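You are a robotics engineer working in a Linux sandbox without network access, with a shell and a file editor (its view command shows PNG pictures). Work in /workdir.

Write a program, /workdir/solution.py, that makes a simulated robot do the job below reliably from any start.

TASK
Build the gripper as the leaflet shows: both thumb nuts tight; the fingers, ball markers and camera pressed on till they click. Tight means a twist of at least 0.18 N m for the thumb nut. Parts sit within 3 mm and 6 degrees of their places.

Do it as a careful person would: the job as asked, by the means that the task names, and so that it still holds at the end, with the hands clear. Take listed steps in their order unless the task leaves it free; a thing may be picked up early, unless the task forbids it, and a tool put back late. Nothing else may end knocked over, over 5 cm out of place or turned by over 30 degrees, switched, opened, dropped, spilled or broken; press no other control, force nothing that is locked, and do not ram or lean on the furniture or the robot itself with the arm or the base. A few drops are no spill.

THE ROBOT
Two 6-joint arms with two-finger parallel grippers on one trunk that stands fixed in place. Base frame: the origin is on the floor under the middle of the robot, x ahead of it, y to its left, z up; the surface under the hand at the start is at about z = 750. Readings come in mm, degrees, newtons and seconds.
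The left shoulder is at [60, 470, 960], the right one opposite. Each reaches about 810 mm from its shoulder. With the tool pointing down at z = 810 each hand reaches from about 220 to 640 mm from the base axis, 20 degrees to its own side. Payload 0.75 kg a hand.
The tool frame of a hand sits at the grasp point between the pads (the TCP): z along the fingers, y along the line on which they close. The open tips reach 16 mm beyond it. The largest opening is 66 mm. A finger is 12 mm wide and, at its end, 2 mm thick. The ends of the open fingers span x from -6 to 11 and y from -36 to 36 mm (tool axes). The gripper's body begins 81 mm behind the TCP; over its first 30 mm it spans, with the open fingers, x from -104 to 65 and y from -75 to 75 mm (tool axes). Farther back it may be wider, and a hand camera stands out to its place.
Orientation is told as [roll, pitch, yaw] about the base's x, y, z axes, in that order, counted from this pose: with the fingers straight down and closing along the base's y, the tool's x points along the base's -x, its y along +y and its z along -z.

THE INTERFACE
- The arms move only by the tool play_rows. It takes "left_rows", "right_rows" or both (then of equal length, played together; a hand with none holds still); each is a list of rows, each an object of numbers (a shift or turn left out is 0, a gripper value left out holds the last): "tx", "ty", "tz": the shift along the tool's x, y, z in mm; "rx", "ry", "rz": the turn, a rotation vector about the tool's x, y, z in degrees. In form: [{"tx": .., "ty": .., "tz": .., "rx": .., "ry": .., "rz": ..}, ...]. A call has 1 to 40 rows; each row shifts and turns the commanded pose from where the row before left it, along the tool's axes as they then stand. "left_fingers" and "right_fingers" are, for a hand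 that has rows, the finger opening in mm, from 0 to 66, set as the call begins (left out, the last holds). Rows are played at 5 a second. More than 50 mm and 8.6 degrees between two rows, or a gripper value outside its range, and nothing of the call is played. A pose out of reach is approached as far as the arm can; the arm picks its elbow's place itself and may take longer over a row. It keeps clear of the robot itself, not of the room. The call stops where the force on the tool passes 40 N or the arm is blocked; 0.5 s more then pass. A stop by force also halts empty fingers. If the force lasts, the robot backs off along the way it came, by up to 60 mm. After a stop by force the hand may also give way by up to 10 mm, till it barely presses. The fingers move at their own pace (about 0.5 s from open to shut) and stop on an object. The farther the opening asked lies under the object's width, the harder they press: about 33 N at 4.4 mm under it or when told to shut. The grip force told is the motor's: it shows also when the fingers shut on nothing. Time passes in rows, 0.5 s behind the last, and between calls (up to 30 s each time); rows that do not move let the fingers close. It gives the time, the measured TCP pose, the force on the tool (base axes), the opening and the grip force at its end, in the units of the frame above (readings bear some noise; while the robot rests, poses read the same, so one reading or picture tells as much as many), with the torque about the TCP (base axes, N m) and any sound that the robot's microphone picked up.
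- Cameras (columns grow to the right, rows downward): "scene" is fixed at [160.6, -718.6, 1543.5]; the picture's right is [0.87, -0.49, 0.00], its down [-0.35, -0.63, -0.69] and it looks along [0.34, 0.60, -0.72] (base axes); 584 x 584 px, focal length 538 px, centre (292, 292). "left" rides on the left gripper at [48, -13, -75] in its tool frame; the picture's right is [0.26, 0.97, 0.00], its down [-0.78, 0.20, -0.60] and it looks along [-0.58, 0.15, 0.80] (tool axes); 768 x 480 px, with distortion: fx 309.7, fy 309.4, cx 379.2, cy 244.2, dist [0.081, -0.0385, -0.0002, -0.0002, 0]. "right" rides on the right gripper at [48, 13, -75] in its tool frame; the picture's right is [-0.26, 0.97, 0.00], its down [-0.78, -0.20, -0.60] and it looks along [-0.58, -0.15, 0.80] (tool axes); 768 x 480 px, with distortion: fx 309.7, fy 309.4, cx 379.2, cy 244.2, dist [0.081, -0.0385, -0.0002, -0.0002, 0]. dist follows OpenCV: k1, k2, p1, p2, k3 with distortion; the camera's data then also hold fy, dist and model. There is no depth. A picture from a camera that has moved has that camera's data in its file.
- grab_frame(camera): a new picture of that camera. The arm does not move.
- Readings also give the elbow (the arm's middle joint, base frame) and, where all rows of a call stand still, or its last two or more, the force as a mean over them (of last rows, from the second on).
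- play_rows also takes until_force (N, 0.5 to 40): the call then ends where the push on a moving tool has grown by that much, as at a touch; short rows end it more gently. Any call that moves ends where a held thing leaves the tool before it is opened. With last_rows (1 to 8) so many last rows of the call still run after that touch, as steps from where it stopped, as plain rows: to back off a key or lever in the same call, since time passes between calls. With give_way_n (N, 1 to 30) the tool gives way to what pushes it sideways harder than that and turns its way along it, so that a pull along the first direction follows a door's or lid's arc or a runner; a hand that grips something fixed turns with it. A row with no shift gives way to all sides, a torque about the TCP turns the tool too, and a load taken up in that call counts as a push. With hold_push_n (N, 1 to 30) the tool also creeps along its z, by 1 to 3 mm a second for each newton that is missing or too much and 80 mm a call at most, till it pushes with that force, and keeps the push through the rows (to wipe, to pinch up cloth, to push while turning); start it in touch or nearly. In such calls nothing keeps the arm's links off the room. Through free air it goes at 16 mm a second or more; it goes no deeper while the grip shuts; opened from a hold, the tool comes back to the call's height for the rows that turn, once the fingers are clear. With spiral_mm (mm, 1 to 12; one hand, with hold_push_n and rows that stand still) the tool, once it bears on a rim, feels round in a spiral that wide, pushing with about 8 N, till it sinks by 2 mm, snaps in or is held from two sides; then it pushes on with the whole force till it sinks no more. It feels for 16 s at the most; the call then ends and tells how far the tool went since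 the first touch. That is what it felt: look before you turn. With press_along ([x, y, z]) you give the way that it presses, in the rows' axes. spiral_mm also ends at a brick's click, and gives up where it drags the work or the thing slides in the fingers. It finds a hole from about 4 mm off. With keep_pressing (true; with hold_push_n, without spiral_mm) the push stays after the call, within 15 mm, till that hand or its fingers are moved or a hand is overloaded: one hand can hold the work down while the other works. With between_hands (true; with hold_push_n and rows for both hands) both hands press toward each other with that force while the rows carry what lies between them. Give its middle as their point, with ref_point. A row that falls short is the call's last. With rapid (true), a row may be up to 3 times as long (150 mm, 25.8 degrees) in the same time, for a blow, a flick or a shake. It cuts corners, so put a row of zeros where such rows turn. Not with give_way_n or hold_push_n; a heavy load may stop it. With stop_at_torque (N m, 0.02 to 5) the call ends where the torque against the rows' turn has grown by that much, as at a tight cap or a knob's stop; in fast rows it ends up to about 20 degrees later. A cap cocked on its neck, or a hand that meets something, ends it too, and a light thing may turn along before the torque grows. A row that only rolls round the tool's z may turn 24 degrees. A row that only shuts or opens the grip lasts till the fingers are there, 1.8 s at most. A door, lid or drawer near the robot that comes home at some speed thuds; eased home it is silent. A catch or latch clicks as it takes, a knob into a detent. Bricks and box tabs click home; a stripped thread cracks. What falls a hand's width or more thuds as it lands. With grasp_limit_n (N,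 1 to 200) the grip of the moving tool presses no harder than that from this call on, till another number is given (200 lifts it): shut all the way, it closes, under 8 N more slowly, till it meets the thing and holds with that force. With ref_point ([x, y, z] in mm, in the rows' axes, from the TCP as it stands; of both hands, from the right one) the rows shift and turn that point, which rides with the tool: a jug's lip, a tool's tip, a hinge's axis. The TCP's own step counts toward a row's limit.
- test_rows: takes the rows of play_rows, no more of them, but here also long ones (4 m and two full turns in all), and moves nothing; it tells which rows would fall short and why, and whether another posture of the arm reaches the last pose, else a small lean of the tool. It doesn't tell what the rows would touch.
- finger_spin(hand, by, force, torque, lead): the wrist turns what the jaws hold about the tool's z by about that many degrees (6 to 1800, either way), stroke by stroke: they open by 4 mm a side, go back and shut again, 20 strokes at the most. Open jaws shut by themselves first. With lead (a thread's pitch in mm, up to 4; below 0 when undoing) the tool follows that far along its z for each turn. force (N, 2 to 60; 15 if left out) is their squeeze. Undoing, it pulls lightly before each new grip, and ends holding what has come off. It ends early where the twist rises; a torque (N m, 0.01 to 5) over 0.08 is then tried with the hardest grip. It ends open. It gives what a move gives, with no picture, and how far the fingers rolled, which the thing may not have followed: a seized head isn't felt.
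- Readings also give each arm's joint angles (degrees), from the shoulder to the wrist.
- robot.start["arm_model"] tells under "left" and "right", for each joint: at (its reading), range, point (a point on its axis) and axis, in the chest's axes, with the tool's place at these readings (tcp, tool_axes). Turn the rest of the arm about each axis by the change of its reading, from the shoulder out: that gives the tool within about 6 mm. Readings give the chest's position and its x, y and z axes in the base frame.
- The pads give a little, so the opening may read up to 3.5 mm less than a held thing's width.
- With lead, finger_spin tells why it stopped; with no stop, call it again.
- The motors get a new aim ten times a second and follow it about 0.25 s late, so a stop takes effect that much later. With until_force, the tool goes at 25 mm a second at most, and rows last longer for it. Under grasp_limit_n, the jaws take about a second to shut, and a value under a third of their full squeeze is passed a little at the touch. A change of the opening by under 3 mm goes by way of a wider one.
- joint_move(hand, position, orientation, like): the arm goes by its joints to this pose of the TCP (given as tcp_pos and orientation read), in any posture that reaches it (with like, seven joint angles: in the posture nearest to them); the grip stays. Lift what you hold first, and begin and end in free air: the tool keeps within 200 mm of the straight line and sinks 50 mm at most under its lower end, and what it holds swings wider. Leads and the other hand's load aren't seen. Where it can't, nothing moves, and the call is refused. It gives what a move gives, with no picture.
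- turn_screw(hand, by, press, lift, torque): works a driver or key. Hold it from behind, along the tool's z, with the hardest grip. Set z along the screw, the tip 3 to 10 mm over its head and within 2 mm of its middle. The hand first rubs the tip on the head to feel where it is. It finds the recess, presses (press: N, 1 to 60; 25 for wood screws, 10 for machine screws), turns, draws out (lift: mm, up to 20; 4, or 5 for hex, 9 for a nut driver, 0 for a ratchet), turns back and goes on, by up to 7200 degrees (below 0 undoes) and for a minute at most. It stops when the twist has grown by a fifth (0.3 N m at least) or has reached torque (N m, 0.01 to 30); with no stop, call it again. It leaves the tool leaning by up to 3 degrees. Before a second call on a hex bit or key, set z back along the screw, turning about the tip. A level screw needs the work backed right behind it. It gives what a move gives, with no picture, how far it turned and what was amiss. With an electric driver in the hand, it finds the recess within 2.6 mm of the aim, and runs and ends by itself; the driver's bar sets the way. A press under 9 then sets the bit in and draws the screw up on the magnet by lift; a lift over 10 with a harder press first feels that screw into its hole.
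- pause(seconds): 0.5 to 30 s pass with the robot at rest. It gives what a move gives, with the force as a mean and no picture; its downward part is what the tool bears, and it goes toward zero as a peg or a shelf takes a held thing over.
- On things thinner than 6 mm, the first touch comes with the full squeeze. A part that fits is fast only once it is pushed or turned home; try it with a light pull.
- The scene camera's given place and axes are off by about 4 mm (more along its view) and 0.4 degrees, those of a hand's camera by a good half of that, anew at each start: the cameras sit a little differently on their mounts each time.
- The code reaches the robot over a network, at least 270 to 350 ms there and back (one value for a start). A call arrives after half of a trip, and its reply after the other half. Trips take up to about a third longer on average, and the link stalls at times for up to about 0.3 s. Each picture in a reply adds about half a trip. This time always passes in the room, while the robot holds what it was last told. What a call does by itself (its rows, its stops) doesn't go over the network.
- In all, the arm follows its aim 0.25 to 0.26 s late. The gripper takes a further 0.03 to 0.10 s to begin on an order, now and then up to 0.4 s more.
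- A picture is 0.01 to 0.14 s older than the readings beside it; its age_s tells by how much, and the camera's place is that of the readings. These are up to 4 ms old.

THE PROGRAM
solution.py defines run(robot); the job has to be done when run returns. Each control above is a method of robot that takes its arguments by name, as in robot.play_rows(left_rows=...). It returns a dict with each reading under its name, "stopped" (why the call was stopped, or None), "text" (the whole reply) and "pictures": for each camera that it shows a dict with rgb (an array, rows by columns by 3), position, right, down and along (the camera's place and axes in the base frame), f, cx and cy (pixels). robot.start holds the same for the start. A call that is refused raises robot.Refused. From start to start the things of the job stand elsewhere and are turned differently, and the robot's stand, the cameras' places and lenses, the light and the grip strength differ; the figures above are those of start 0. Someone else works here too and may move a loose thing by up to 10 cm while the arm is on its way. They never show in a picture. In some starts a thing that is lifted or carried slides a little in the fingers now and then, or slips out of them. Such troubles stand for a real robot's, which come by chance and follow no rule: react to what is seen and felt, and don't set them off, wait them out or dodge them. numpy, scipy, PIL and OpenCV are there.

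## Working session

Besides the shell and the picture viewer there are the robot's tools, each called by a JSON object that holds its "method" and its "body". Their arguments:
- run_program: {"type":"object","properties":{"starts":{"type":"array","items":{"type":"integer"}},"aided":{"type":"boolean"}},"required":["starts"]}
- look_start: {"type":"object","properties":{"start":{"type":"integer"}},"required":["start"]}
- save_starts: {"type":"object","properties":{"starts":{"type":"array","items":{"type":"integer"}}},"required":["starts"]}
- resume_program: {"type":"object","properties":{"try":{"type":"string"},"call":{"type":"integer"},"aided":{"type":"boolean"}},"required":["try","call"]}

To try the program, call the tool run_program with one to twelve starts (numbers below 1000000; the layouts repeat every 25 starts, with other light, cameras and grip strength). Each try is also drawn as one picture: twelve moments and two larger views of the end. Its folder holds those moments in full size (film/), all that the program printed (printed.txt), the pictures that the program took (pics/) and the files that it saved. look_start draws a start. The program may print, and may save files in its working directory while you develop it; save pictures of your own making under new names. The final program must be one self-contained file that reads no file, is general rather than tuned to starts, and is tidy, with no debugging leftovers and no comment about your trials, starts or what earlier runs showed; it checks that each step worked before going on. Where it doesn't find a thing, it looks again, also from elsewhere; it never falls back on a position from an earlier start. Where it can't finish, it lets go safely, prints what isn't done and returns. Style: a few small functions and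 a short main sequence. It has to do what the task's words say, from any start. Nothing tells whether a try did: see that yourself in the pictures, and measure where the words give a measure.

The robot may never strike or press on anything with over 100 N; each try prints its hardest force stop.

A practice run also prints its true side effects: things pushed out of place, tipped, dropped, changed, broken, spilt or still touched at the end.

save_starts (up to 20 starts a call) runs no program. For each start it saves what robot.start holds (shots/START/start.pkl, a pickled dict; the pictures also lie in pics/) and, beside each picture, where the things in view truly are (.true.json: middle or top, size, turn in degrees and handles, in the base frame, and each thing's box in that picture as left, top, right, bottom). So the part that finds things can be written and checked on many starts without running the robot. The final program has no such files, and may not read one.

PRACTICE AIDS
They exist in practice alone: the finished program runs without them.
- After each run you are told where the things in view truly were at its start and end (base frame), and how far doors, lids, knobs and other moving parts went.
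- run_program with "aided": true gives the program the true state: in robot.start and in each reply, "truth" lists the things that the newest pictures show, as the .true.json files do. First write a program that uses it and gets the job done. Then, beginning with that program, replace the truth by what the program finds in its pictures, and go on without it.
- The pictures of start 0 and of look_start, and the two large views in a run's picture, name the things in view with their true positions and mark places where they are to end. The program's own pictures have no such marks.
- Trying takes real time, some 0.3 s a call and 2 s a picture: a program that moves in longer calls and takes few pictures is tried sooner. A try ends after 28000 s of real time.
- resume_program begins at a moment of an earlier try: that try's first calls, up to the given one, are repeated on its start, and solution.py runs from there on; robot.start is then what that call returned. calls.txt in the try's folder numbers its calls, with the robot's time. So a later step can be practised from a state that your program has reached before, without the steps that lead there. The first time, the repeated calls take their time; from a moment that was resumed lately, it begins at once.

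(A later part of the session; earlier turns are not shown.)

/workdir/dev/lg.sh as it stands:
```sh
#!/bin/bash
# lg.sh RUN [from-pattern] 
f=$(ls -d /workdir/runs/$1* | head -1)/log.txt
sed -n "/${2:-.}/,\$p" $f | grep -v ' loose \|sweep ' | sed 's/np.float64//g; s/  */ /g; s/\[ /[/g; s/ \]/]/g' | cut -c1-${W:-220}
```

{"method": "run_program", "body": {"starts": [0,1,2,7,21,12,17,34,15,19,38,49], "aided": true}}

```text
start 0: the program ran to its end; ended at 1768 s after 818 calls; force stops 4, the hardest at 61 N; side effects: none; picture: runs/017_start0/film.png
truly, at the start (base frame, mm): gripper base middle [430.0, 14.0, 789.0], turned 0.0 degrees; stepper motor middle [390.0, 377.0, 777.0], turned 71.0 degrees; guide deck middle [611.0, 365.0, 773.0], turned -91.0 degrees; brass pinion middle [777.0, -351.0, 762.0], turned 60.0 degrees; slotted cover middle [531.0, 290.0, 769.0], turned -90.0 degrees; toothed rack middle [539.0, -247.0, 770.0], turned 132.0 degrees; toothed rack middle [520.0, -148.0, 770.0], turned 74.0 degrees; thumb nut middle [411.0, -509.0, 761.0], turned 99.0 degrees; thumb nut middle [507.0, -425.0, 761.0], turned 74.0 degrees; gripper finger middle [592.0, -151.0, 781.0], turned -113.0 degrees; gripper finger middle [544.0, -505.0, 785.0], turned 149.0 degrees; ball marker middle [777.0, -412.0, 775.0], turned -70.0 degrees; ball marker middle [688.0, -319.0, 775.0], turned 129.0 degrees; wrist camera middle [582.0, -398.0, 772.0], turned 155.0 degrees; motor tray middle [535.0, 290.0, 758.0], turned -90.0 degrees; gripper leaflet middle [734.0, -66.0, 883.0], turned -93.0 degrees
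truly, at the end (base frame, mm): gripper base middle [245.0, -81.0, 789.0], turned 97.0 degrees; stepper motor middle [390.0, 377.0, 777.0], turned 71.0 degrees; driver board middle [457.0, 250.0, 769.0], turned -90.0 degrees; guide deck middle [611.0, 365.0, 773.0], turned -91.0 degrees; brass pinion middle [777.0, -351.0, 762.0], turned 60.0 degrees; slotted cover middle [531.0, 290.0, 769.0], turned -90.0 degrees; toothed rack middle [539.0, -247.0, 770.0], turned 132.0 degrees; toothed rack middle [520.0, -148.0, 770.0], turned 74.0 degrees; thumb nut middle [411.0, -509.0, 761.0], turned 99.0 degrees; thumb nut middle [507.0, -425.0, 761.0], turned 74.0 degrees; gripper finger middle [592.0, -151.0, 781.0], turned -113.0 degrees; gripper finger middle [544.0, -505.0, 785.0], turned 149.0 degrees; ball marker middle [238.0, -231.0, 775.0], turned 66.0 degrees; ball marker middle [686.0, -315.0, 775.0], turned 118.0 degrees; wrist camera middle [582.0, -398.0, 772.0], turned 155.0 degrees; table scale middle [530.0, 575.0, 759.0], turned -90.0 degrees
truly, parts that move: table scale tare button slides from 0 (shut) to 2 (open) mm: -0 at the start, -0 to -0 on the way, -0 at the end; mailer box lid turns from 0 (shut) to 125 (open) degrees: -0 at the start, -0 to -0 on the way, -0 at the end
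The ball marker: it does not go in.
The ball marker: it does not go in.
The ball marker: the base is not where it was.
The ball marker: the base is not where it was.
The ball marker: the base is not where it was.
The ball marker: it does not lie in the jaws as it should.
The ball marker: the base is not where it was.
The ball marker: it does not lie in the jaws as it should.
The ball marker: the right arm was stopped on its way.
The ball marker: the base is not where it was.
The ball marker: it does not lie in the jaws as it should.
failed at 11
Not done: motor, driver board, deck, pinion, rack, rack, cover, thumb nut, thumb nut, finger, finger, ball marker, ball marker, camera.

start 1: the program ran to its end; ended at 518 s after 230 calls; force stops 5, the hardest at 41 N; side effects: none; picture: runs/017_start1/film.png
truly, at the start (base frame, mm): gripper base middle [516.0, 4.0, 789.0], turned -85.0 degrees; stepper motor middle [596.0, 234.0, 777.0], turned 11.0 degrees; driver board middle [428.0, 416.0, 769.0], turned -103.0 degrees; guide deck middle [410.0, 221.0, 758.0], turned -161.0 degrees; brass pinion middle [708.0, -270.0, 762.0], turned 105.0 degrees; slotted cover middle [509.0, 438.0, 769.0], turned -103.0 degrees; toothed rack middle [577.0, -288.0, 774.0], turned -113.0 degrees; toothed rack middle [723.0, -436.0, 770.0], turned 124.0 degrees; thumb nut middle [434.0, -403.0, 761.0], turned -83.0 degrees; thumb nut middle [393.0, -53.0, 757.0], turned -144.0 degrees; gripper finger middle [572.0, -499.0, 781.0], turned 157.0 degrees; gripper finger middle [513.0, -481.0, 781.0], turned -136.0 degrees; ball marker middle [549.0, -188.0, 775.0], turned -127.0 degrees; ball marker middle [393.0, -215.0, 775.0], turned -74.0 degrees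; wrist camera middle [605.0, -410.0, 772.0], turned 130.0 degrees; motor tray middle [513.0, 437.0, 758.0], turned -103.0 degrees
truly, at the end (base frame, mm): gripper base middle [263.0, -53.0, 789.0], turned -90.0 degrees; stepper motor middle [596.0, 234.0, 777.0], turned 11.0 degrees; driver board middle [428.0, 416.0, 769.0], turned -103.0 degrees; guide deck middle [410.0, 221.0, 758.0], turned -161.0 degrees; brass pinion middle [708.0, -270.0, 762.0], turned 105.0 degrees; slotted cover middle [509.0, 438.0, 769.0], turned -103.0 degrees; toothed rack middle [578.0, -290.0, 774.0], turned -113.0 degrees; toothed rack middle [723.0, -436.0, 770.0], turned 124.0 degrees; thumb nut middle [434.0, -404.0, 761.0], turned -83.0 degrees; thumb nut middle [393.0, -53.0, 757.0], turned -144.0 degrees; gripper finger middle [572.0, -499.0, 781.0], turned 157.0 degrees; gripper finger middle [513.0, -481.0, 781.0], turned -136.0 degrees; ball marker middle [549.0, -188.0, 775.0], turned -127.0 degrees; ball marker middle [393.0, -215.0, 775.0], turned -74.0 degrees; wrist camera middle [601.0, -413.0, 772.0], turned 130.0 degrees; motor tray middle [513.0, 437.0, 758.0], turned -103.0 degrees
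truly, parts that move: table scale tare button slides from 0 (shut) to 2 (open) mm: -0 at the start, -0 to -0 on the way, -0 at the end; test lamp switch turns from -7 (shut) to 7 (open) degrees: 7 at the start, 7 to 7 on the way, 7 at the end
The camera: it does not go in.
The camera: there is no way to take it.
The camera: there is no way to take it.
The camera: there is no way to take it.
The camera: there is no way to take it.
The camera: there is no way to take it.
The camera: there is no way to take it.
The camera: there is no way to take it.
The camera: there is no way to take it.
The camera: there is no way to take it.
The camera: there is no way to take it.
The camera: there is no way to take it.
failed at 13
Not done: motor, driver board, deck, pinion, rack, rack, cover, thumb nut, thumb nut, finger, finger, ball marker, ball marker, camera.

start 2: the program ran to its end; ended at 454 s after 172 calls; force stops 0; side effects: none; picture: runs/017_start2/film.png
truly, at the start (base frame, mm): gripper base middle [465.0, -11.0, 789.0], turned 139.0 degrees; driver board middle [457.0, 350.0, 769.0], turned -90.0 degrees; guide deck middle [629.0, 342.0, 774.0], turned 77.0 degrees; brass pinion middle [494.0, -173.0, 762.0], turned -86.0 degrees; slotted cover middle [531.0, 390.0, 769.0], turned -90.0 degrees; toothed rack middle [690.0, -228.0, 756.0], turned 105.0 degrees; toothed rack middle [583.0, -492.0, 770.0], turned 76.0 degrees; thumb nut middle [439.0, -377.0, 761.0], turned -19.0 degrees; thumb nut middle [445.0, -478.0, 757.0], turned -151.0 degrees; gripper finger middle [783.0, -290.0, 781.0], turned -118.0 degrees; gripper finger middle [418.0, -202.0, 781.0], turned 160.0 degrees; ball marker middle [529.0, -306.0, 779.0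], turned 21.0 degrees; ball marker middle [537.0, -344.0, 779.0], turned -122.0 degrees; wrist camera middle [545.0, -176.0, 768.0], turned 98.0 degrees; table scale tare button middle [444.0, 620.0, 769.0], slid to -0.0 (shut 0.0, open 2.0); table scale middle [530.0, 675.0, 759.0], turned -90.0 degrees
truly, at the end (base frame, mm): gripper base middle [289.0, -36.0, 789.0], turned 101.0 degrees; stepper motor middle [480.0, 549.0, 777.0], turned 115.0 degrees; guide deck middle [290.0, -37.0, 804.0], turned 101.0 degrees; slotted cover middle [531.0, 390.0, 769.0], turned -90.0 degrees; toothed rack middle [690.0, -228.0, 756.0], turned 105.0 degrees; toothed rack middle [275.0, -47.0, 822.0], turned -79.0 degrees; thumb nut middle [439.0, -377.0, 761.0], turned -19.0 degrees; thumb nut middle [445.0, -478.0, 757.0], turned -151.0 degrees; gripper finger middle [783.0, -290.0, 781.0], turned -118.0 degrees; gripper finger middle [418.0, -202.0, 781.0], turned 160.0 degrees; ball marker middle [529.0, -306.0, 779.0], turned 21.0 degrees; ball marker middle [537.0, -344.0, 779.0], turned -122.0 degrees; wrist camera middle [545.0, -176.0, 768.0], turned 98.0 degrees; table scale middle [530.0, 675.0, 759.0], turned -90.0 degrees
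truly, parts that move: table scale tare button slides from 0 (shut) to 2 (open) mm: -0 at the start, -0 to -0 on the way, -0 at the end; test lamp switch turns from -7 (shut) to 7 (open) degrees: 7 at the start, 7 to 7 on the way, 7 at the end
The rack: there is no way to take it.
The rack: there is no way to take it.
The rack: there is no way to take it.
The rack: there is no way to take it.
The rack: there is no way to take it.
The rack: there is no way to take it.
The rack: there is no way to take it.
The rack: there is no way to take it.
The rack: there is no way to take it.
The rack: there is no way to take it.
The rack: there is no way to take it.
The rack: there is no way to take it.
failed at 5
Not done: motor, driver board, pinion, rack, cover, thumb nut, thumb nut, finger, finger, ball marker, ball marker, camera.

start 7: the program ran to its end; ended at 818 s after 351 calls; force stops 0; side effects: none; picture: runs/017_start7/film.png
truly, at the start (base frame, mm): gripper base middle [508.0, 177.0, 789.0], turned 179.0 degrees; stepper motor middle [550.0, 591.0, 777.0], turned -161.0 degrees; driver board middle [451.0, 416.0, 769.0], turned -88.0 degrees; guide deck middle [383.0, 443.0, 765.0], turned 93.0 degrees; brass pinion middle [596.0, -63.0, 762.0], turned 104.0 degrees; slotted cover middle [523.0, 460.0, 769.0], turned -88.0 degrees; toothed rack middle [533.0, -137.0, 770.0], turned 90.0 degrees; toothed rack middle [598.0, -308.0, 774.0], turned -10.0 degrees; thumb nut middle [399.0, 57.0, 757.0], turned 176.0 degrees; thumb nut middle [549.0, -58.0, 757.0], turned -174.0 degrees; gripper finger middle [477.0, -236.0, 785.0], turned -40.0 degrees; gripper finger middle [583.0, -427.0, 781.0], turned 137.0 degrees; ball marker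 middle [556.0, -352.0, 779.0], turned 65.0 degrees; ball marker middle [406.0, -36.0, 775.0], turned -83.0 degrees; wrist camera middle [684.0, -267.0, 768.0], turned 148.0 degrees; finger tray middle [535.0, -280.0, 756.0], turned -90.0 degrees
truly, at the end (base frame, mm): gripper base middle [274.0, -28.0, 789.0], turned -86.0 degrees; stepper motor middle [550.0, 591.0, 777.0], turned -161.0 degrees; driver board middle [451.0, 416.0, 769.0], turned -88.0 degrees; guide deck middle [274.0, -29.0, 804.0], turned 93.0 degrees; brass pinion middle [596.0, -63.0, 762.0], turned 104.0 degrees; slotted cover middle [274.0, -28.0, 816.0], turned 93.0 degrees; toothed rack middle [533.0, -137.0, 770.0], turned 90.0 degrees; toothed rack middle [598.0, -308.0, 774.0], turned -10.0 degrees; thumb nut middle [264.0, 160.0, 757.0], turned -105.0 degrees; thumb nut middle [549.0, -58.0, 757.0], turned -174.0 degrees; gripper finger middle [477.0, -236.0, 785.0], turned -40.0 degrees; gripper finger middle [583.0, -427.0, 781.0], turned 137.0 degrees; ball marker middle [556.0, -352.0, 779.0], turned 65.0 degrees; ball marker middle [406.0, -36.0, 775.0], turned -83.0 degrees; wrist camera middle [684.0, -267.0, 768.0], turned 148.0 degrees; motor tray middle [527.0, 459.0, 758.0], turned -88.0 degrees
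truly, parts that move: table scale tare button slides from 0 (shut) to 2 (open) mm: -0 at the start, -0 to -0 on the way, -0 at the end; test lamp switch turns from -7 (shut) to 7 (open) degrees: 7 at the start, 7 to 7 on the way, 7 at the end
failed at 7
Not done: motor, driver board, pinion, rack, rack, thumb nut, thumb nut, finger, finger, ball marker, ball marker, camera.

start 21: the program ran to its end; ended at 421 s after 142 calls; force stops 0; side effects: none; picture: runs/017_start21/film.png
truly, at the start (base frame, mm): gripper base middle [531.0, -122.0, 789.0], turned 90.0 degrees; stepper motor middle [571.0, 62.0, 777.0], turned 144.0 degrees; driver board middle [433.0, 306.0, 769.0], turned -88.0 degrees; guide deck middle [646.0, 312.0, 767.0], turned -88.0 degrees; brass pinion middle [435.0, -255.0, 762.0], turned -163.0 degrees; slotted cover middle [506.0, 349.0, 769.0], turned -88.0 degrees; toothed rack middle [602.0, -408.0, 774.0], turned 174.0 degrees; toothed rack middle [686.0, -413.0, 770.0], turned 4.0 degrees; thumb nut middle [731.0, -255.0, 757.0], turned 20.0 degrees; thumb nut middle [693.0, -312.0, 757.0], turned -27.0 degrees; gripper finger middle [562.0, -303.0, 785.0], turned -170.0 degrees; gripper finger middle [791.0, -392.0, 781.0], turned 37.0 degrees; ball marker middle [374.0, -295.0, 775.0], turned 55.0 degrees; ball marker middle [477.0, -305.0, 779.0], turned 170.0 degrees; wrist camera middle [520.0, -575.0, 768.0], turned -171.0 degrees; finger tray middle [535.0, -380.0, 756.0], turned -90.0 degrees
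truly, at the end (base frame, mm): gripper base middle [286.0, -40.0, 789.0], turned 98.0 degrees; stepper motor middle [571.0, 62.0, 777.0], turned 144.0 degrees; driver board middle [433.0, 306.0, 769.0], turned -88.0 degrees; guide deck middle [646.0, 312.0, 767.0], turned -88.0 degrees; brass pinion middle [435.0, -255.0, 762.0], turned -163.0 degrees; slotted cover middle [506.0, 349.0, 769.0], turned -88.0 degrees; toothed rack middle [602.0, -408.0, 774.0], turned 174.0 degrees; toothed rack middle [686.0, -413.0, 770.0], turned 4.0 degrees; thumb nut middle [731.0, -255.0, 757.0], turned 20.0 degrees; thumb nut middle [693.0, -312.0, 757.0], turned -27.0 degrees; gripper finger middle [562.0, -303.0, 785.0], turned -170.0 degrees; gripper finger middle [791.0, -392.0, 781.0], turned 37.0 degrees; ball marker middle [374.0, -295.0, 775.0], turned 55.0 degrees; ball marker middle [477.0, -305.0, 779.0], turned 170.0 degrees; wrist camera middle [520.0, -575.0, 768.0], turned -171.0 degrees; table scale tare button middle [444.0, 570.0, 769.0], slid to -0.0 (shut 0.0, open 2.0)
truly, parts that move: table scale tare button slides from 0 (shut) to 2 (open) mm: -0 at the start, -0 to -0 on the way, -0 at the end; test lamp switch turns from -7 (shut) to 7 (open) degrees: 7 at the start, 7 to 7 on the way, 7 at the end
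The deck: there is no way to take it.
The deck: there is no way to take it.
The deck: there is no way to take it.
The deck: there is no way to take it.
The deck: there is no way to take it.
The deck: there is no way to take it.
The deck: there is no way to take it.
The deck: there is no way to take it.
The deck: there is no way to take it.
The deck: there is no way to take it.
The deck: there is no way to take it.
The deck: there is no way to take it.
failed at 2
Not done: motor, driver board, deck, pinion, rack, rack, cover, thumb nut, thumb nut, finger, finger, ball marker, ball marker, camera.

start 12: the program ran to its end; ended at 616 s after 232 calls; force stops 0; side effects: none; picture: runs/017_start12/film.png
truly, at the start (base frame, mm): gripper base middle [535.0, 38.0, 789.0], turned -86.0 degrees; stepper motor middle [431.0, 426.0, 781.0], turned -7.0 degrees; driver board middle [436.0, 347.0, 769.0], turned -103.0 degrees; guide deck middle [597.0, 350.0, 774.0], turned -103.0 degrees; brass pinion middle [496.0, -240.0, 762.0], turned -127.0 degrees; slotted cover middle [517.0, 369.0, 769.0], turned -103.0 degrees; toothed rack middle [511.0, -397.0, 774.0], turned 21.0 degrees; toothed rack middle [603.0, -194.0, 770.0], turned 13.0 degrees; thumb nut middle [572.0, -355.0, 761.0], turned 39.0 degrees; thumb nut middle [462.0, -469.0, 761.0], turned -145.0 degrees; gripper finger middle [677.0, -289.0, 781.0], turned 7.0 degrees; gripper finger middle [401.0, -181.0, 781.0], turned 37.0 degrees; ball marker middle [404.0, -1.0, 775.0], turned 137.0 degrees; wrist camera middle [487.0, -309.0, 772.0], turned -148.0 degrees; finger tray middle [535.0, -380.0, 756.0], turned -90.0 degrees; motor tray middle [521.0, 368.0, 758.0],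 turned -103.0 degrees
truly, at the end (base frame, mm): gripper base middle [279.0, -31.0, 789.0], turned -85.0 degrees; driver board middle [436.0, 347.0, 769.0], turned -103.0 degrees; guide deck middle [596.0, 343.0, 774.0], turned -104.0 degrees; brass pinion middle [496.0, -240.0, 762.0], turned -127.0 degrees; slotted cover middle [517.0, 369.0, 769.0], turned -103.0 degrees; toothed rack middle [511.0, -397.0, 774.0], turned 21.0 degrees; toothed rack middle [603.0, -194.0, 770.0], turned 13.0 degrees; thumb nut middle [572.0, -355.0, 761.0], turned 39.0 degrees; thumb nut middle [462.0, -469.0, 761.0], turned -145.0 degrees; gripper finger middle [677.0, -289.0, 781.0], turned 7.0 degrees; gripper finger middle [401.0, -181.0, 781.0], turned 37.0 degrees; ball marker middle [404.0, -1.0, 775.0], turned 137.0 degrees; ball marker middle [586.0, -561.0, 775.0], turned -46.0 degrees; wrist camera middle [487.0, -309.0, 772.0], turned -148.0 degrees; table scale middle [530.0, 625.0, 759.0], turned -90.0 degrees
truly, parts that move: table scale tare button slides from 0 (shut) to 2 (open) mm: -0 at the start, -0 to -0 on the way, -0 at the end; test lamp switch turns from -7 (shut) to 7 (open) degrees: 7 at the start, 7 to 7 on the way, 7 at the end
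The deck: it does not go in.
The deck: there is no way to take it.
The deck: there is no way to take it.
The deck: there is no way to take it.
The deck: there is no way to take it.
The deck: there is no way to take it.
The deck: there is no way to take it.
The deck: there is no way to take it.
The deck: there is no way to take it.
The deck: there is no way to take it.
The deck: there is no way to take it.
The deck: there is no way to take it.
failed at 2
Not done: motor, driver board, deck, pinion, rack, rack, cover, thumb nut, thumb nut, finger, finger, ball marker, ball marker, camera.

start 17: the program ran to its end; ended at 1025 s after 374 calls; force stops 0; side effects: none; picture: runs/017_start17/film.png
truly, at the start (base frame, mm): gripper base middle [512.0, -66.0, 789.0], turned 0.0 degrees; stepper motor middle [507.0, 165.0, 777.0], turned 75.0 degrees; driver board middle [507.0, 250.0, 769.0], turned -90.0 degrees; guide deck middle [470.0, 436.0, 758.0], turned 176.0 degrees; brass pinion middle [593.0, -239.0, 762.0], turned 26.0 degrees; slotted cover middle [581.0, 290.0, 769.0], turned -90.0 degrees; toothed rack middle [500.0, -284.0, 770.0], turned 173.0 degrees; toothed rack middle [773.0, -445.0, 770.0], turned -3.0 degrees; thumb nut middle [647.0, -417.0, 761.0], turned -175.0 degrees; thumb nut middle [444.0, -538.0, 757.0], turned -73.0 degrees; gripper finger middle [600.0, -469.0, 785.0], turned -136.0 degrees; gripper finger middle [501.0, -584.0, 781.0], turned -71.0 degrees; ball marker middle [505.0, -206.0, 775.0], turned -5.0 degrees; ball marker middle [465.0, -158.0, 775.0], turned 51.0 degrees; wrist camera middle [572.0, -625.0, 768.0], turned 37.0 degrees; motor tray middle [585.0, 290.0, 758.0], turned -90.0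 degrees
truly, at the end (base frame, mm): gripper base middle [308.0, -44.0, 789.0], turned 95.0 degrees; stepper motor middle [507.0, 165.0, 777.0], turned 75.0 degrees; driver board middle [507.0, 250.0, 769.0], turned -90.0 degrees; guide deck middle [307.0, -44.0, 804.0], turned 95.0 degrees; brass pinion middle [593.0, -239.0, 762.0], turned 26.0 degrees; slotted cover middle [581.0, 293.0, 769.0], turned -90.0 degrees; toothed rack middle [291.0, -56.0, 822.0], turned -86.0 degrees; toothed rack middle [322.0, -32.0, 822.0], turned 95.0 degrees; thumb nut middle [647.0, -417.0, 761.0], turned -175.0 degrees; thumb nut middle [444.0, -538.0, 757.0], turned -73.0 degrees; gripper finger middle [600.0, -469.0, 785.0], turned -136.0 degrees; gripper finger middle [501.0, -584.0, 781.0], turned -71.0 degrees; ball marker middle [505.0, -206.0, 775.0], turned -5.0 degrees; ball marker middle [465.0, -158.0, 775.0], turned 51.0 degrees; wrist camera middle [572.0, -625.0, 768.0], turned 37.0 degrees
truly, parts that move: table scale tare button slides from 0 (shut) to 2 (open) mm: -0 at the start, -0 to -0 on the way, -0 at the end; test lamp switch turns from -7 (shut) to 7 (open) degrees: 7 at the start, 7 to 7 on the way, 7 at the end
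The cover: the base is not where it was.
The cover: there is no way to take it.
The cover: there is no way to take it.
The cover: there is no way to take it.
The cover: there is no way to take it.
The cover: there is no way to take it.
The cover: there is no way to take it.
The cover: there is no way to take it.
The cover: there is no way to take it.
The cover: there is no way to take it.
The cover: there is no way to take it.
The cover: there is no way to take it.
failed at 6
Not done: motor, driver board, pinion, cover, thumb nut, thumb nut, finger, finger, ball marker, ball marker, camera.

start 34: the program ran to its end; ended at 688 s after 268 calls; force stops 0; side effects: none; picture: runs/017_start34/film.png
truly, at the start (base frame, mm): gripper base middle [461.0, -58.0, 789.0], turned -176.0 degrees; stepper motor middle [481.0, 142.0, 777.0], turned -72.0 degrees; driver board middle [435.0, 299.0, 769.0], turned -92.0 degrees; guide deck middle [592.0, 334.0, 774.0], turned -92.0 degrees; brass pinion middle [612.0, -499.0, 766.0], turned -98.0 degrees; slotted cover middle [510.0, 337.0, 769.0], turned -92.0 degrees; toothed rack middle [601.0, -161.0, 770.0], turned 175.0 degrees; toothed rack middle [572.0, -281.0, 770.0], turned 3.0 degrees; thumb nut middle [731.0, -398.0, 757.0], turned 164.0 degrees; thumb nut middle [626.0, -364.0, 761.0], turned 96.0 degrees; gripper finger middle [659.0, -560.0, 781.0], turned -23.0 degrees; gripper finger middle [392.0, -451.0, 781.0], turned 164.0 degrees; ball marker middle [391.0, -371.0, 775.0], turned 6.0 degrees; ball marker middle [476.0, -493.0, 779.0], turned -58.0 degrees; wrist camera middle [541.0, -629.0, 768.0], turned -35.0 degrees; finger tray middle [535.0, -430.0, 756.0], turned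 -90.0 degrees
truly, at the end (base frame, mm): gripper base middle [283.0, -33.0, 789.0], turned -77.0 degrees; stepper motor middle [481.0, 142.0, 777.0], turned -72.0 degrees; driver board middle [435.0, 299.0, 769.0], turned -92.0 degrees; guide deck middle [282.0, -33.0, 804.0], turned -78.0 degrees; brass pinion middle [281.0, -27.0, 814.0], turned 140.0 degrees; slotted cover middle [511.0, 339.0, 769.0], turned -92.0 degrees; toothed rack middle [601.0, -161.0, 770.0], turned 175.0 degrees; toothed rack middle [572.0, -281.0, 770.0], turned 3.0 degrees; thumb nut middle [731.0, -398.0, 757.0], turned 164.0 degrees; thumb nut middle [626.0, -364.0, 761.0], turned 96.0 degrees; gripper finger middle [659.0, -560.0, 781.0], turned -23.0 degrees; gripper finger middle [392.0, -451.0, 781.0], turned 164.0 degrees; ball marker middle [391.0, -371.0, 775.0], turned 6.0 degrees; ball marker middle [476.0, -493.0, 779.0], turned -59.0 degrees; wrist camera middle [541.0, -629.0, 768.0], turned -35.0 degrees; table scale middle [530.0, 575.0, 759.0], turned -90.0 degrees
truly, parts that move: table scale tare button slides from 0 (shut) to 2 (open) mm: -0 at the start, -0 to -0 on the way, -0 at the end; test lamp switch turns from -7 (shut) to 7 (open) degrees: 7 at the start, 7 to 7 on the way, 7 at the end
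The cover: it does not go in.
The cover: there is no way to take it.
The cover: there is no way to take it.
The cover: there is no way to take it.
The cover: there is no way to take it.
The cover: there is no way to take it.
The cover: there is no way to take it.
The cover: there is no way to take it.
The cover: there is no way to take it.
The cover: there is no way to take it.
The cover: there is no way to take it.
The cover: there is no way to take it.
failed at 6
Not done: motor, driver board, rack, rack, cover, thumb nut, thumb nut, finger, finger, ball marker, ball marker, camera.

start 15: the program ran to its end; ended at 556 s after 223 calls; force stops 0; side effects: none; picture: runs/017_start15/film.png
truly, at the start (base frame, mm): gripper base middle [455.0, -100.0, 789.0], turned -164.0 degrees; stepper motor middle [507.0, 399.0, 781.0], turned -60.0 degrees; guide deck middle [726.0, 446.0, 769.0], turned -168.0 degrees; brass pinion middle [455.0, -541.0, 762.0], turned -63.0 degrees; slotted cover middle [574.0, 383.0, 769.0], turned -90.0 degrees; toothed rack middle [478.0, -420.0, 774.0], turned 84.0 degrees; toothed rack middle [792.0, -444.0, 770.0], turned 127.0 degrees; thumb nut middle [608.0, -135.0, 757.0], turned -102.0 degrees; thumb nut middle [655.0, -204.0, 757.0], turned -171.0 degrees; gripper finger middle [763.0, -242.0, 781.0], turned -106.0 degrees; gripper finger middle [540.0, -550.0, 781.0], turned 70.0 degrees; ball marker middle [602.0, -288.0, 779.0], turned 76.0 degrees; ball marker middle [619.0, -560.0, 775.0], turned 28.0 degrees; wrist camera middle [597.0, -222.0, 768.0], turned 128.0 degrees
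truly, at the end (base frame, mm): gripper base middle [290.0, -33.0, 789.0], turned -78.0 degrees; stepper motor middle [262.0, -52.0, 797.0], turned 77.0 degrees; driver board middle [500.0, 342.0, 769.0], turned -90.0 degrees; guide deck middle [726.0, 446.0, 769.0], turned -168.0 degrees; brass pinion middle [455.0, -541.0, 762.0], turned -63.0 degrees; slotted cover middle [574.0, 383.0, 769.0], turned -90.0 degrees; toothed rack middle [478.0, -420.0, 774.0], turned 84.0 degrees; toothed rack middle [792.0, -444.0, 770.0], turned 127.0 degrees; thumb nut middle [608.0, -135.0, 757.0], turned -102.0 degrees; thumb nut middle [655.0, -204.0, 757.0], turned -171.0 degrees; gripper finger middle [763.0, -242.0, 781.0], turned -106.0 degrees; gripper finger middle [540.0, -550.0, 781.0], turned 70.0 degrees; ball marker middle [602.0, -288.0, 779.0], turned 76.0 degrees; ball marker middle [619.0, -560.0, 775.0], turned 28.0 degrees; wrist camera middle [597.0, -222.0, 768.0], turned 128.0 degrees; finger tray middle [573.0, -370.0, 756.0], turned -91.0 degrees
truly, parts that move: table scale tare button slides from 0 (shut) to 2 (open) mm: -0 at the start, -0 to -0 on the way, -0 at the end; test lamp switch turns from -7 (shut) to 7 (open) degrees: 7 at the start, 7 to 7 on the way, 7 at the end

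start 19: the program ran to its end; ended at 913 s after 385 calls; force stops 0; side effects: grip motor is still touched; picture: runs/017_start19/film.png
truly, at the start (base frame, mm): gripper base middle [499.0, 123.0, 789.0], turned -20.0 degrees; stepper motor middle [541.0, 569.0, 777.0], turned -3.0 degrees; driver board middle [491.0, 377.0, 769.0], turned -91.0 degrees; guide deck middle [648.0, 413.0, 774.0], turned -91.0 degrees; brass pinion middle [498.0, -219.0, 766.0], turned -25.0 degrees; slotted cover middle [566.0, 415.0, 769.0], turned -91.0 degrees; toothed rack middle [538.0, -36.0, 770.0], turned -75.0 degrees; toothed rack middle [648.0, -299.0, 774.0], turned -72.0 degrees; thumb nut middle [559.0, -356.0, 761.0], turned 19.0 degrees; thumb nut middle [617.0, -445.0, 757.0], turned -150.0 degrees; gripper finger middle [482.0, -306.0, 785.0], turned 21.0 degrees; gripper finger middle [468.0, -442.0, 781.0], turned -22.0 degrees; ball marker middle [599.0, -339.0, 779.0], turned 13.0 degrees; ball marker middle [500.0, -106.0, 775.0], turned 77.0 degrees; wrist camera middle [522.0, -432.0, 768.0], turned 23.0 degrees; finger tray middle [585.0, -280.0, 756.0], turned -90.0 degrees
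truly, at the end (base frame, mm): gripper base middle [262.0, -24.0, 789.0], turned 94.0 degrees; stepper motor middle [263.0, -24.0, 812.0], turned -175.0 degrees; driver board middle [491.0, 377.0, 769.0], turned -91.0 degrees; guide deck middle [648.0, 413.0, 774.0], turned -91.0 degrees; brass pinion middle [498.0, -219.0, 766.0], turned -25.0 degrees; slotted cover middle [566.0, 415.0, 769.0], turned -91.0 degrees; toothed rack middle [538.0, -36.0, 770.0], turned -75.0 degrees; toothed rack middle [648.0, -299.0, 774.0], turned -72.0 degrees; thumb nut middle [559.0, -356.0, 761.0], turned 19.0 degrees; thumb nut middle [617.0, -445.0, 757.0], turned -150.0 degrees; gripper finger middle [482.0, -306.0, 785.0], turned 21.0 degrees; gripper finger middle [468.0, -442.0, 781.0], turned -22.0 degrees; ball marker middle [599.0, -339.0, 779.0], turned 13.0 degrees; ball marker middle [500.0, -106.0, 775.0], turned 77.0 degrees; wrist camera middle [522.0, -432.0, 768.0], turned 23.0 degrees; finger tray middle [585.0, -280.0, 756.0], turned -90.0 degrees
truly, parts that move: table scale tare button slides from 0 (shut) to 2 (open) mm: -0 at the start, -0 to -0 on the way, -0 at the end; test lamp switch turns from -7 (shut) to 7 (open) degrees: 7 at the start, 7 to 7 on the way, 7 at the end; tracker power switch turns from -7 (shut) to 7 (open) degrees: -7 at the start, -7 to -7 on the way, -7 at the end
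The x: it slipped out of the jaws.

start 38: the program ran to its end; ended at 901 s after 381 calls; force stops 0; side effects: grip board is still touched; picture: runs/017_start38/film.png
truly, at the start (base frame, mm): gripper base middle [457.0, 39.0, 789.0], turned 66.0 degrees; stepper motor middle [396.0, 368.0, 777.0], turned 107.0 degrees; driver board middle [457.0, 350.0, 769.0], turned -90.0 degrees; guide deck middle [613.0, 390.0, 774.0], turned -90.0 degrees; brass pinion middle [600.0, -131.0, 762.0], turned -180.0 degrees; slotted cover middle [531.0, 390.0, 769.0], turned -90.0 degrees; toothed rack middle [612.0, -469.0, 770.0], turned -76.0 degrees; toothed rack middle [744.0, -367.0, 770.0], turned -50.0 degrees; thumb nut middle [707.0, -289.0, 757.0], turned 92.0 degrees; thumb nut middle [475.0, -165.0, 757.0], turned 155.0 degrees; gripper finger middle [393.0, -180.0, 781.0], turned -90.0 degrees; gripper finger middle [482.0, -411.0, 785.0], turned -22.0 degrees; ball marker middle [716.0, -235.0, 775.0], turned 91.0 degrees; ball marker middle [589.0, -525.0, 775.0], turned 168.0 degrees; wrist camera middle [466.0, -493.0, 768.0], turned 105.0 degrees; finger tray middle [523.0, -332.0, 756.0], turned -89.0 degrees
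truly, at the end (base frame, mm): gripper base middle [289.0, -14.0, 789.0], turned 102.0 degrees; stepper motor middle [396.0, 368.0, 777.0], turned 107.0 degrees; driver board middle [266.0, -20.0, 803.0], turned -79.0 degrees; guide deck middle [613.0, 390.0, 774.0], turned -90.0 degrees; brass pinion middle [600.0, -131.0, 762.0], turned -180.0 degrees; slotted cover middle [531.0, 390.0, 769.0], turned -90.0 degrees; toothed rack middle [612.0, -469.0, 770.0], turned -76.0 degrees; toothed rack middle [744.0, -367.0, 770.0], turned -50.0 degrees; thumb nut middle [707.0, -289.0, 757.0], turned 92.0 degrees; thumb nut middle [475.0, -165.0, 757.0], turned 155.0 degrees; gripper finger middle [393.0, -180.0, 781.0], turned -90.0 degrees; gripper finger middle [482.0, -411.0, 785.0], turned -22.0 degrees; ball marker middle [716.0, -235.0, 775.0], turned 91.0 degrees; ball marker middle [589.0, -525.0, 775.0], turned 168.0 degrees; wrist camera middle [466.0, -493.0, 768.0], turned 105.0 degrees; finger tray middle [523.0, -332.0, 756.0], turned -89.0 degrees
truly, parts that move: table scale tare button slides from 0 (shut) to 2 (open) mm: -0 at the start, -0 to -0 on the way, -0 at the end; test lamp switch turns from -7 (shut) to 7 (open) degrees: 7 at the start, 7 to 7 on the way, 7 at the end

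start 49: the program crashed; ended at 126 s after 46 calls; force stops 0; side effects: none; picture: runs/017_start49/film.png
truly, at the start (base frame, mm): gripper base middle [414.0, 96.0, 789.0], turned -179.0 degrees; stepper motor middle [391.0, 341.0, 777.0], turned -176.0 degrees; driver board middle [457.0, 300.0, 769.0], turned -90.0 degrees; guide deck middle [666.0, 408.0, 770.0], turned 162.0 degrees; brass pinion middle [607.0, 32.0, 762.0], turned -104.0 degrees; slotted cover middle [531.0, 340.0, 769.0], turned -90.0 degrees; toothed rack middle [411.0, -190.0, 770.0], turned 141.0 degrees; toothed rack middle [510.0, -160.0, 770.0], turned 45.0 degrees; thumb nut middle [583.0, -133.0, 757.0], turned 69.0 degrees; thumb nut middle [610.0, -452.0, 761.0], turned -4.0 degrees; gripper finger middle [556.0, -81.0, 781.0], turned -107.0 degrees; ball marker middle [580.0, -353.0, 779.0], turned 160.0 degrees; ball marker middle [503.0, -213.0, 775.0], turned -109.0 degrees; wrist camera middle [635.0, -310.0, 772.0], turned 76.0 degrees; finger tray middle [535.0, -380.0, 756.0], turned -90.0 degrees
truly, at the end (base frame, mm): gripper base middle [414.0, 96.0, 789.0], turned -179.0 degrees; stepper motor middle [391.0, 341.0, 777.0], turned -176.0 degrees; driver board middle [457.0, 300.0, 769.0], turned -90.0 degrees; guide deck middle [666.0, 408.0, 770.0], turned 162.0 degrees; brass pinion middle [607.0, 32.0, 762.0], turned -104.0 degrees; slotted cover middle [531.0, 340.0, 769.0], turned -90.0 degrees; toothed rack middle [411.0, -190.0, 770.0], turned 141.0 degrees; toothed rack middle [510.0, -160.0, 770.0], turned 45.0 degrees; thumb nut middle [583.0, -133.0, 757.0], turned 69.0 degrees; thumb nut middle [610.0, -452.0, 761.0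], turned -4.0 degrees; gripper finger middle [556.0, -81.0, 781.0], turned -107.0 degrees; gripper finger middle [535.0, -464.0, 785.0], turned 52.0 degrees; ball marker middle [580.0, -353.0, 779.0], turned 160.0 degrees; ball marker middle [503.0, -213.0, 775.0], turned -109.0 degrees; wrist camera middle [635.0, -310.0, 772.0], turned 76.0 degrees; table scale tare button middle [444.0, 570.0, 769.0], slid to -0.0 (shut 0.0, open 2.0)
truly, parts that move: table scale tare button slides from 0 (shut) to 2 (open) mm: -0 at the start, -0 to -0 on the way, -0 at the end; test lamp switch turns from -7 (shut) to 7 (open) degrees: 7 at the start, 7 to 7 on the way, 7 at the end
Traceback (most recent call last):
  File "solution.py", line 1917, in run
    b=begin(robot)
  File "solution.py", line 1899, in begin
    robot=Spy(robot);b=Bench(robot);survey(b);report(b);save(b,'survey');return b
                                    ~~~~~~^^^
  File "solution.py", line 1410, in survey
    for _ in sweep(bench, PARTS, table_cells(bench), 300):
             ~~~~~^^^^^^^^^^^^^^^^^^^^^^^^^^^^^^^^^^^^^^^
  File "solution.py", line 1388, in sweep
    shot = look(bench, arm, target, distance, slanted(heading(target - shoulder(arm.side)) + swing, 0.45))
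  File "solution.py", line 1263, in look
    go(bench, arm, tool, 66 if arm.load is None else None)
    ~~^^^^^^^^^^^^^^^^^^^^^^^^^^^^^^^^^^^^^^^^^^^^^^^^^^^^
  File "solution.py", line 1241, in go
    travel(bench, arm, goal, opening)
    ~~~~~~^^^^^^^^^^^^^^^^^^^^^^^^^^^
  File "solution.py", line 1252, in travel
    raise Trouble(f"the {arm.side} arm was stopped on its way")
<run_path>.Trouble: the right arm was stopped on its way
```

```bash
cd /workdir; tail -5 runs/017_start49/log.txt | cut -c1-400; grep -h END runs/017*/log.txt; for s in 15 19 38; do grep TRIAL runs/017_start$s/log.txt | cut -d' ' -f3- | tr '\n' ';' | sed 's/driver board//g; s/motor//g; s/  */ /g' | cut -c1-1100; echo; done; W=170 dev/lg.sh 017_start7 "===== 7" | grep -v creep | head -50
```

```text
left_finger_gap: 66.0
left_finger_force: 0.0
left_joint angles: [-24.8, -29.9, 0.0, 113.9, -0.6, 96.3, -22.6]
left_elbow: [-29.1, 428.8, 1250.0]
right_tcp [  2.42  -7.83 -15.87   1.54  -2.     1.96]
816|1768 END rss 253 cpu 119
230|518 END rss 246 cpu 61
232|616 END rss 251 cpu 58
374|1025 END rss 284 cpu 104
172|454 END rss 240 cpu 56
142|421 END rss 252 cpu 55
268|688 END rss 241 cpu 54
351|818 END rss 254 cpu 68
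 True 249 h 2.2 base [-0.73 -0.27 0.14] pivot 0.7; True 294 h 3.2 base [-0.51 -0.33 -0.02] pivot 0.5; False 124 h 5.3 base [ 0.07 -0.19 0.04] pivot 0.2; True 16 h 2.6 base [-0.03 -0.05 -0. ] pivot 1.0; True 206 h 3.3 base [-0.09 -0.44 -0.01] pivot 0.3; False 53 h 3.2 base [-0.31 -0.07 0.07] pivot 0.8; True 259 h 1.9 base [-0.21 -0.14 0.05] pivot 0.8; True 124 h 1.8 base [-0.1 -0.25 0.03] pivot 0.7; False 165 h 5.4 base [-0.07 -0.1 0.07] pivot 0.8; True 351 h 1.3 base [ 0.21 -0.19 0.06] pivot 0.8;

 True 151 h 2.5 base [0.35 0.37 0.01] pivot 1.1; True 333 h 2.1 base [ 0.28 0.17 -0.03] pivot 0.7; False 99 h 5.0 base [-0.03 0.18 0.03] pivot 0.2; True 22 h 1.9 base [ 0.1 -0.04 0.06] pivot 2.9; True 112 h 1.6 base [0.38 0.35 0.07] pivot 2.0; False 259 h 9.0 base [0.48 0.12 0.03] pivot 0.2; True 281 h 3.2 base [0.28 0.51 0.06] pivot 3.6; True 194 h 2.0 base [0.62 0.48 0.12] pivot 2.3; False 112 h 8.9 base [ 0.21 0.03 -0.04] pivot 0.2; True 330 h 8.5 base [-0.12 0.04 -0.12] pivot 0.9; True 334 h 2.9 base [ 0.57 -0.26 0.11] pivot 3.6; False 157 h 4.6 base [1.25 0.57 0.13] pivot 0.5; True 147 h 2.9 base [ 0.18 -0.09 0.05] pivot 1.1; True 221 h 2.8 base [ 0.23 0.28 -0.06] pivot 0.9; False 257 h 9.0 base [ 0.06 -0. 0.04] pivot 0.7; True 223 h 2.6 base [ 0.14 0.13 -0.05] pivot 0.9; True 156 h 1.6 base [-0.02 0.16 -0.02] pivot 2.8; False 159 h 4.0 base [ 0.15 0.09 -0.04] pivot 2.4; True 233 h 0.2 base [2.3 1.63 0.08] pivot 2.3; True 330 h 2.1 base [ 0.23 0.17 -0.03] pivot 4.8; False 17 h 4.1 base [ 0.07 0.35 -0.02] pivot 2.4; True 32 h 2.1 base [ 0.33 -0.12 0.08] pivot 3.5;

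 True 175 h 11.0 base [ 0.17 0.12 -0.05] pivot 0.1; True 90 h 10.6 base [ 0.04 0.16 -0.19] pivot 0.1; False 259 h 4.7 base [0.06 0.01 0.02] pivot 7.3; True 228 h -1.1 base [0.01 0.23 0.01] pivot 9.6; True 336 h 4.7 base [ 0.86 0.27 -0.29] pivot 7.8; False 14 h 11.8 base [-0.25 0.11 0.01] pivot 0.1; True 301 h -1.4 base [ 0.2 0.45 -0.04] pivot 9.7; True 179 h 1.3 base [ 0.25 0.18 -0.08] pivot 7.9; False 158 h 10.3 base [-0.05 0.01 -0.07] pivot 0.1; True 174 h 3.1 base [ 0.4 0.13 -0.04] pivot 6.3; True 49 h 5.9 base [ 0.62 0.47 -0.09] pivot 3.7; False 26 h 10.6 base [-0.01 0.07 0.01] pivot 0.1; True 265 h -1.0 base [-0.1 0.11 -0.03] pivot 10.4; True 241 h -0.6 base [-0.3 -0.11 0.09] pivot 10.1; False 144 h 9.7 base [-0.12 -0.04 -0.08] pivot 1.2; True 189 h 1.5 base [ 0.47 0.12 -0.04] pivot 7.3; True 142 h 10.2 base [-0.26 0.12 0.03] pivot 0.1; False 146 h 10.5 base [-0.11 0.09 -0.13] pivot 0.5; True 78 h 10.5 base [-0.03 0.09 0.03] pivot 0.1; True 300 h -1.6 base [-0.12 0.04 -0.04] pivot 9.6; False 188 h 2.5 base [ 0.4 0.05 -0.06] pivot 6.3; True 225 h 3.1 base [-0.08 0.61 0.07] pivot 

165|451 ===== 7 thumb nut
165|451 plans [((7.2), False, 'left', 0, 26, 46, [398.0, 55.0, 759.0]), ((9.7), False, 'right', -20, 26, 46, [547.0, -51.0, 759.0])]
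167|456 refit thumb nut [(0.15), (0.63)] [-4.9 5.17 -2.3 0.13 -0.1 -0.12] off 6
171|464 refit thumb nut [(0.65), (0.62)] [-0.29 -1.01 -2.45 0.01 0.04 -0.58] off 7
173|468 at grasp [-1.45 -0.94 0.63 0.15 -0.03 0.08] gap 24.0 26
175|471 load thumb nut [0.55, 0.63] [-2.45 0.79 2.52 -0.74 -4.38 0.18] gap 24.0
177|476 load thumb nut [0.63] [-0.09 0.03 0.11 -0.06 -0.06 -0.] gap 24.0
180|484 put [0.97 -1.29 -1.37 -0.12 -0.36 -0.21]
182|488 plans [((7.2), False, 'left', 0, 26, 46, [261.0, 159.0, 757.0]), ((9.7), False, 'right', -20, 26, 46, [547.0, -51.0, 759.0])]
184|492 refit thumb nut [(0.7)] [-0.54 0.91 -1.92 -0.01 -0.05 -0.28] off 6
188|499 refit thumb nut [(0.67), (0.65)] [0.45 -0.02 -0.09 0.03 0.04 -0.49] off 6
190|504 at grasp [-0.44 -1.57 -0.39 -0. 0.1 0.32] gap 24.0 26
192|506 load thumb nut [0.53, 0.59] [-2.02 0.81 2.05 -0.59 -4.26 0.05] gap 24.0
194|509 load thumb nut [0.64] [-0.01 0. 0.17 -0.06 -0.08 -0.] gap 24.0
196|514 put [0.03 0.28 -1.84 -0.02 -0.2 -0.09]
198|518 plans [((7.2), False, 'left', 0, 26, 46, [260.0, 160.0, 757.0]), ((9.7), False, 'right', -20, 26, 46, [547.0, -51.0, 759.0])]
200|522 refit thumb nut [(0.7)] [-0.22 2.17 -2.03 -0.04 -0.08 -0.27] off 6
203|527 refit thumb nut [(0.68), (0.66)] [0.37 0.21 0.23 0.03 0.05 -0.43] off 6
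205|532 at grasp [-0.21 -0.63 -0.21 -0.3 -0.05 0.23] gap 24.0 26
207|534 load thumb nut [0.52, 0.57] [-0.79 0.49 1.1 0.11 -1.91 0.01] gap 24.0
209|537 load thumb nut [0.51, 0.57] [-0.93 0.25 1.64 -0.83 -1.95 -0.08] gap 24.0
211|542 put [-0.14 0.01 -2.4 0.05 -0.07 0.01]
213|546 plans [((7.2), False, 'left', 0, 26, 46, [260.0, 160.0, 757.0]), ((9.7), False, 'right', -20, 26, 46, [547.0, -51.0, 759.0])]
215|550 refit thumb nut [(0.72)] [-0.37 2.29 -1.88 -0.05 -0.1 -0.23] off 6
218|555 refit thumb nut [(0.68), (0.66)] [0.16 -0.48 -0.09 0.01 0.03 -0.29] off 6
220|560 at grasp [0.12 -0.46 0.02 0.01 0.17 0.] gap 24.0 26
222|562 load thumb nut [0.55, 0.6] [-0.24 0.59 1.09 -0.12 -2.7 -0.] gap 24.0
224|565 load thumb nut [0.55, 0.6] [-0.13 0.02 0.23 -0.05 -0.36 -0.] gap 24.0
226|570 put [-0.63 0.44 -1.57 0.25 0.04 0.22]
228|574 plans [((7.2), False, 'left', 0, 26, 46, [259.0, 160.0, 757.0]), ((9.7), False, 'right', -20, 26, 46, [547.0, -51.0, 759.0])]
230|578 refit thumb nut [(0.71)] [-0.38 1.68 -1.85 -0.04 -0.09 -0.15] off 7
233|583 refit thumb nut [(0.68), (0.66)] [-0.02 0.09 0.04 -0.01 0.01 -0.4] off 7
235|588 at grasp [-0.56 -0.16 0.09 -0.21 -0.11 0.2] gap 24.0 26
237|590 load thumb nut [0.53, 0.59] [-0.62 0.31 0.44 0.28 -0.74 0.01] gap 24.0
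239|593 load thumb nut [0.49, 0.55] [-0.07 -0.03 0.13 0.06 -0.15 0.] gap 24.0
241|598 put [0.16 -0.08 -1.31 0.04 -0.39 0.33]
243|602 plans [((7.2), False, 'left', 0, 26, 46, [260.0, 160.0, 757.0]), ((9.7), False, 'right', -20, 26, 46, [547.0, -51.0, 759.0])]
245|606 refit thumb nut [(0.7), (0.67)] [0.65 1.75 -2.19 -0.04 -0.08 -0.2] off 6
248|611 refit thumb nut [(0.68), (0.66)] [-0.13 -0.1 0.25 0.01 0.04 -0.13] off 6
250|616 at grasp [0.58 -0.19 0.03 -0.22 0.15 0.31] gap 24.0 26
252|618 load thumb nut [0.52, 0.58] [-2.28 0.77 1.73 -0.96 -4.34 -0.08] gap 24.0
254|621 load thumb nut [0.54, 0.58] [-0.13 -0.09 0.23 -0.03 -0.23 0.01] gap 24.0
256|626 put [-0.48 0.79 -1.41 0.32 -0.02 0.36]
258|630 plans [((7.2), False, 'left', 0, 26, 46, [260.0, 161.0, 757.0]), ((9.7), False, 'right', -20, 26, 46, [547.0, -51.0, 759.0])]
260|635 refit thumb nut [(0.71)] [-0.56 3.45 -2.11 -0.04 -0.1 -0.14] off 7
263|640 refit thumb nut [(0.69), (0.66)] [0.07 -0.32 -0.13 -0.02 0.02 -0.03] off 7
265|644 at grasp [-0.1 -0.38 0.02 -0.31 0.09 0.21] gap 24.0 26
267|646 load thumb nut [0.51, 0.57] [-0.26 0.44 0.46 0.1 -1.36 0.01] gap 24.0
269|651 load thumb nut [0.48, 0.54] [-0.95 0.42 1.52 -0.83 -2.43 -0.05] gap 24.0
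271|656 put [-1.08 1.1 -1.78 0.3 0.34 -0.1]
```

```bash
cd /workdir; W=200 dev/lg.sh 017_start1/ "===== 13" | grep -v 'creep' | head -32;  W=200 dev/lg.sh 017_start0 "===== 11" | grep -v 'creep' | head -32
```

```text
104|295 ===== 11 ball marker
104|295 plans [((3.3), True, 'right', -20, 16, 36, [678.0, -327.0, 775.0]), ((13.1), True, 'right', -40, 16, 36, [766.0, -418.0, 776.0]), ((10.7), False, 'right', 40, 16, 36, [766.0, -418.0, 776.0])]
107|309 refit ball marker [(0.85)] [3.45 1.46 -1.68 -0.27 -0.08 -0.06] off 9
111|316 refit ball marker [(0.84)] [0.35 -0.01 -0.64 -0.12 0.03 0.09] off 9
113|322 at grasp [1.15 -0.33 0.36 0.04 0.07 -0.27] gap 14.2 16
115|324 load ball marker [0.74] [0.7 0.24 0.82 0.07 0.17 -0.07] gap 14.2
117|332 load ball marker [0.75] [-0.03 -0.07 0.17 0.21 0.28 -0.07] gap 14.2
117|332 base right 0.8 [1.93 -0.07 1.03 0.13 0.26 0.13] 4.4
117|332 line 2.94 [-7.64 -0.12 -10.85 -0.42 0.76 0.7]
120|337 load ball marker [0.73] [0.25 0.02 0.54 -0.06 -0.3 0.02] gap 14.5
120|337 base right 0.75 [0.35 0.12 0.47 0.11 0.11 -0.] 1.0
120|337 line 0.86 [-0.41 0.42 0.18 -0.16 -0.38 0.23]
120|337 SAVED 0lined cpu 46
121|340 entered [-0.3 0.99 5.53 0.23 -0.03 -0.01] [0.9, 0.0, 3.5] False
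122|340 load ball marker [0.63] [0.23 0.09 0.21 -0.17 0.46 0.06] gap 14.5
122|340 base right 0.72 [0.08 -0.08 0.33 0.1 -0.01 -0.02] 0.5
123|342 > play_rows None heard: snap
123|342 lowered [-0.01 1.24 1.25 0.22 0.09 0.11] [-3.1, -9.6, 5.6] False
124|342 load ball marker [0.65] [-0.21 -0.03 0.26 0.07 -0.49 -0.03] gap 14.5
124|342 base right 0.72 [0.13 0.36 0.16 0.11 0.09 0.02] 0.5
124|342 height 1.1
125|344 > play_rows None right hand out of reach, approached as far as the arm can: row 3 (row 3: the arm would meet the robot's body; short by 3.0 mm and 0.0 degrees)
125|344 bear 8 0.0 [0.19 0.6 1.12 -0.11 -0.11 0.15] [-0.3, 3.0, 11.9] False
127|346 > play_rows None right hand out of reach, approached as far as the arm can: row 1 (row 1: the arm would meet the robot's body; short by 6.0 mm and 1.0 degrees)
127|346 bear 14 0.0 [0.18 0.66 1.21 -0.01 -0.11 0.05] [0.2, 3.3, 11.5] False
129|348 > play_rows None right hand out of reach, approached as far as the arm can: row 1 (row 1: the arm would meet the robot's body; short by 9.0 mm and 1.0 degrees)
129|348 bear 20 0.0 [0.18 0.66 1.21 -0.01 -0.11 0.05] [0.4, 3.4, 11.1] False
131|350 > play_rows None right hand out of reach, approached as far as the arm can: row 1 (row 1: the arm would meet the robot's body; short by 11.0 mm and 1.0 degrees)
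131|350 bear 27 0.0 [0.2 0.52 1.11 -0.01 -0.11 0.05] [0.4, 2.8, 10.9] False
133|353 > play_rows None heard: pop
136|356 load ball marker [0.69] [0.05 -0.12 0.3 0.13 -0.18 -0.04] gap 14.5
136|356 base right 0.77 [-1.24 1.5 -0.06 0.02 0.08 -0.27] 2.2sed: can't read /workdir/runs/017_start1/calls.txt/log.txt: Not a directory
```

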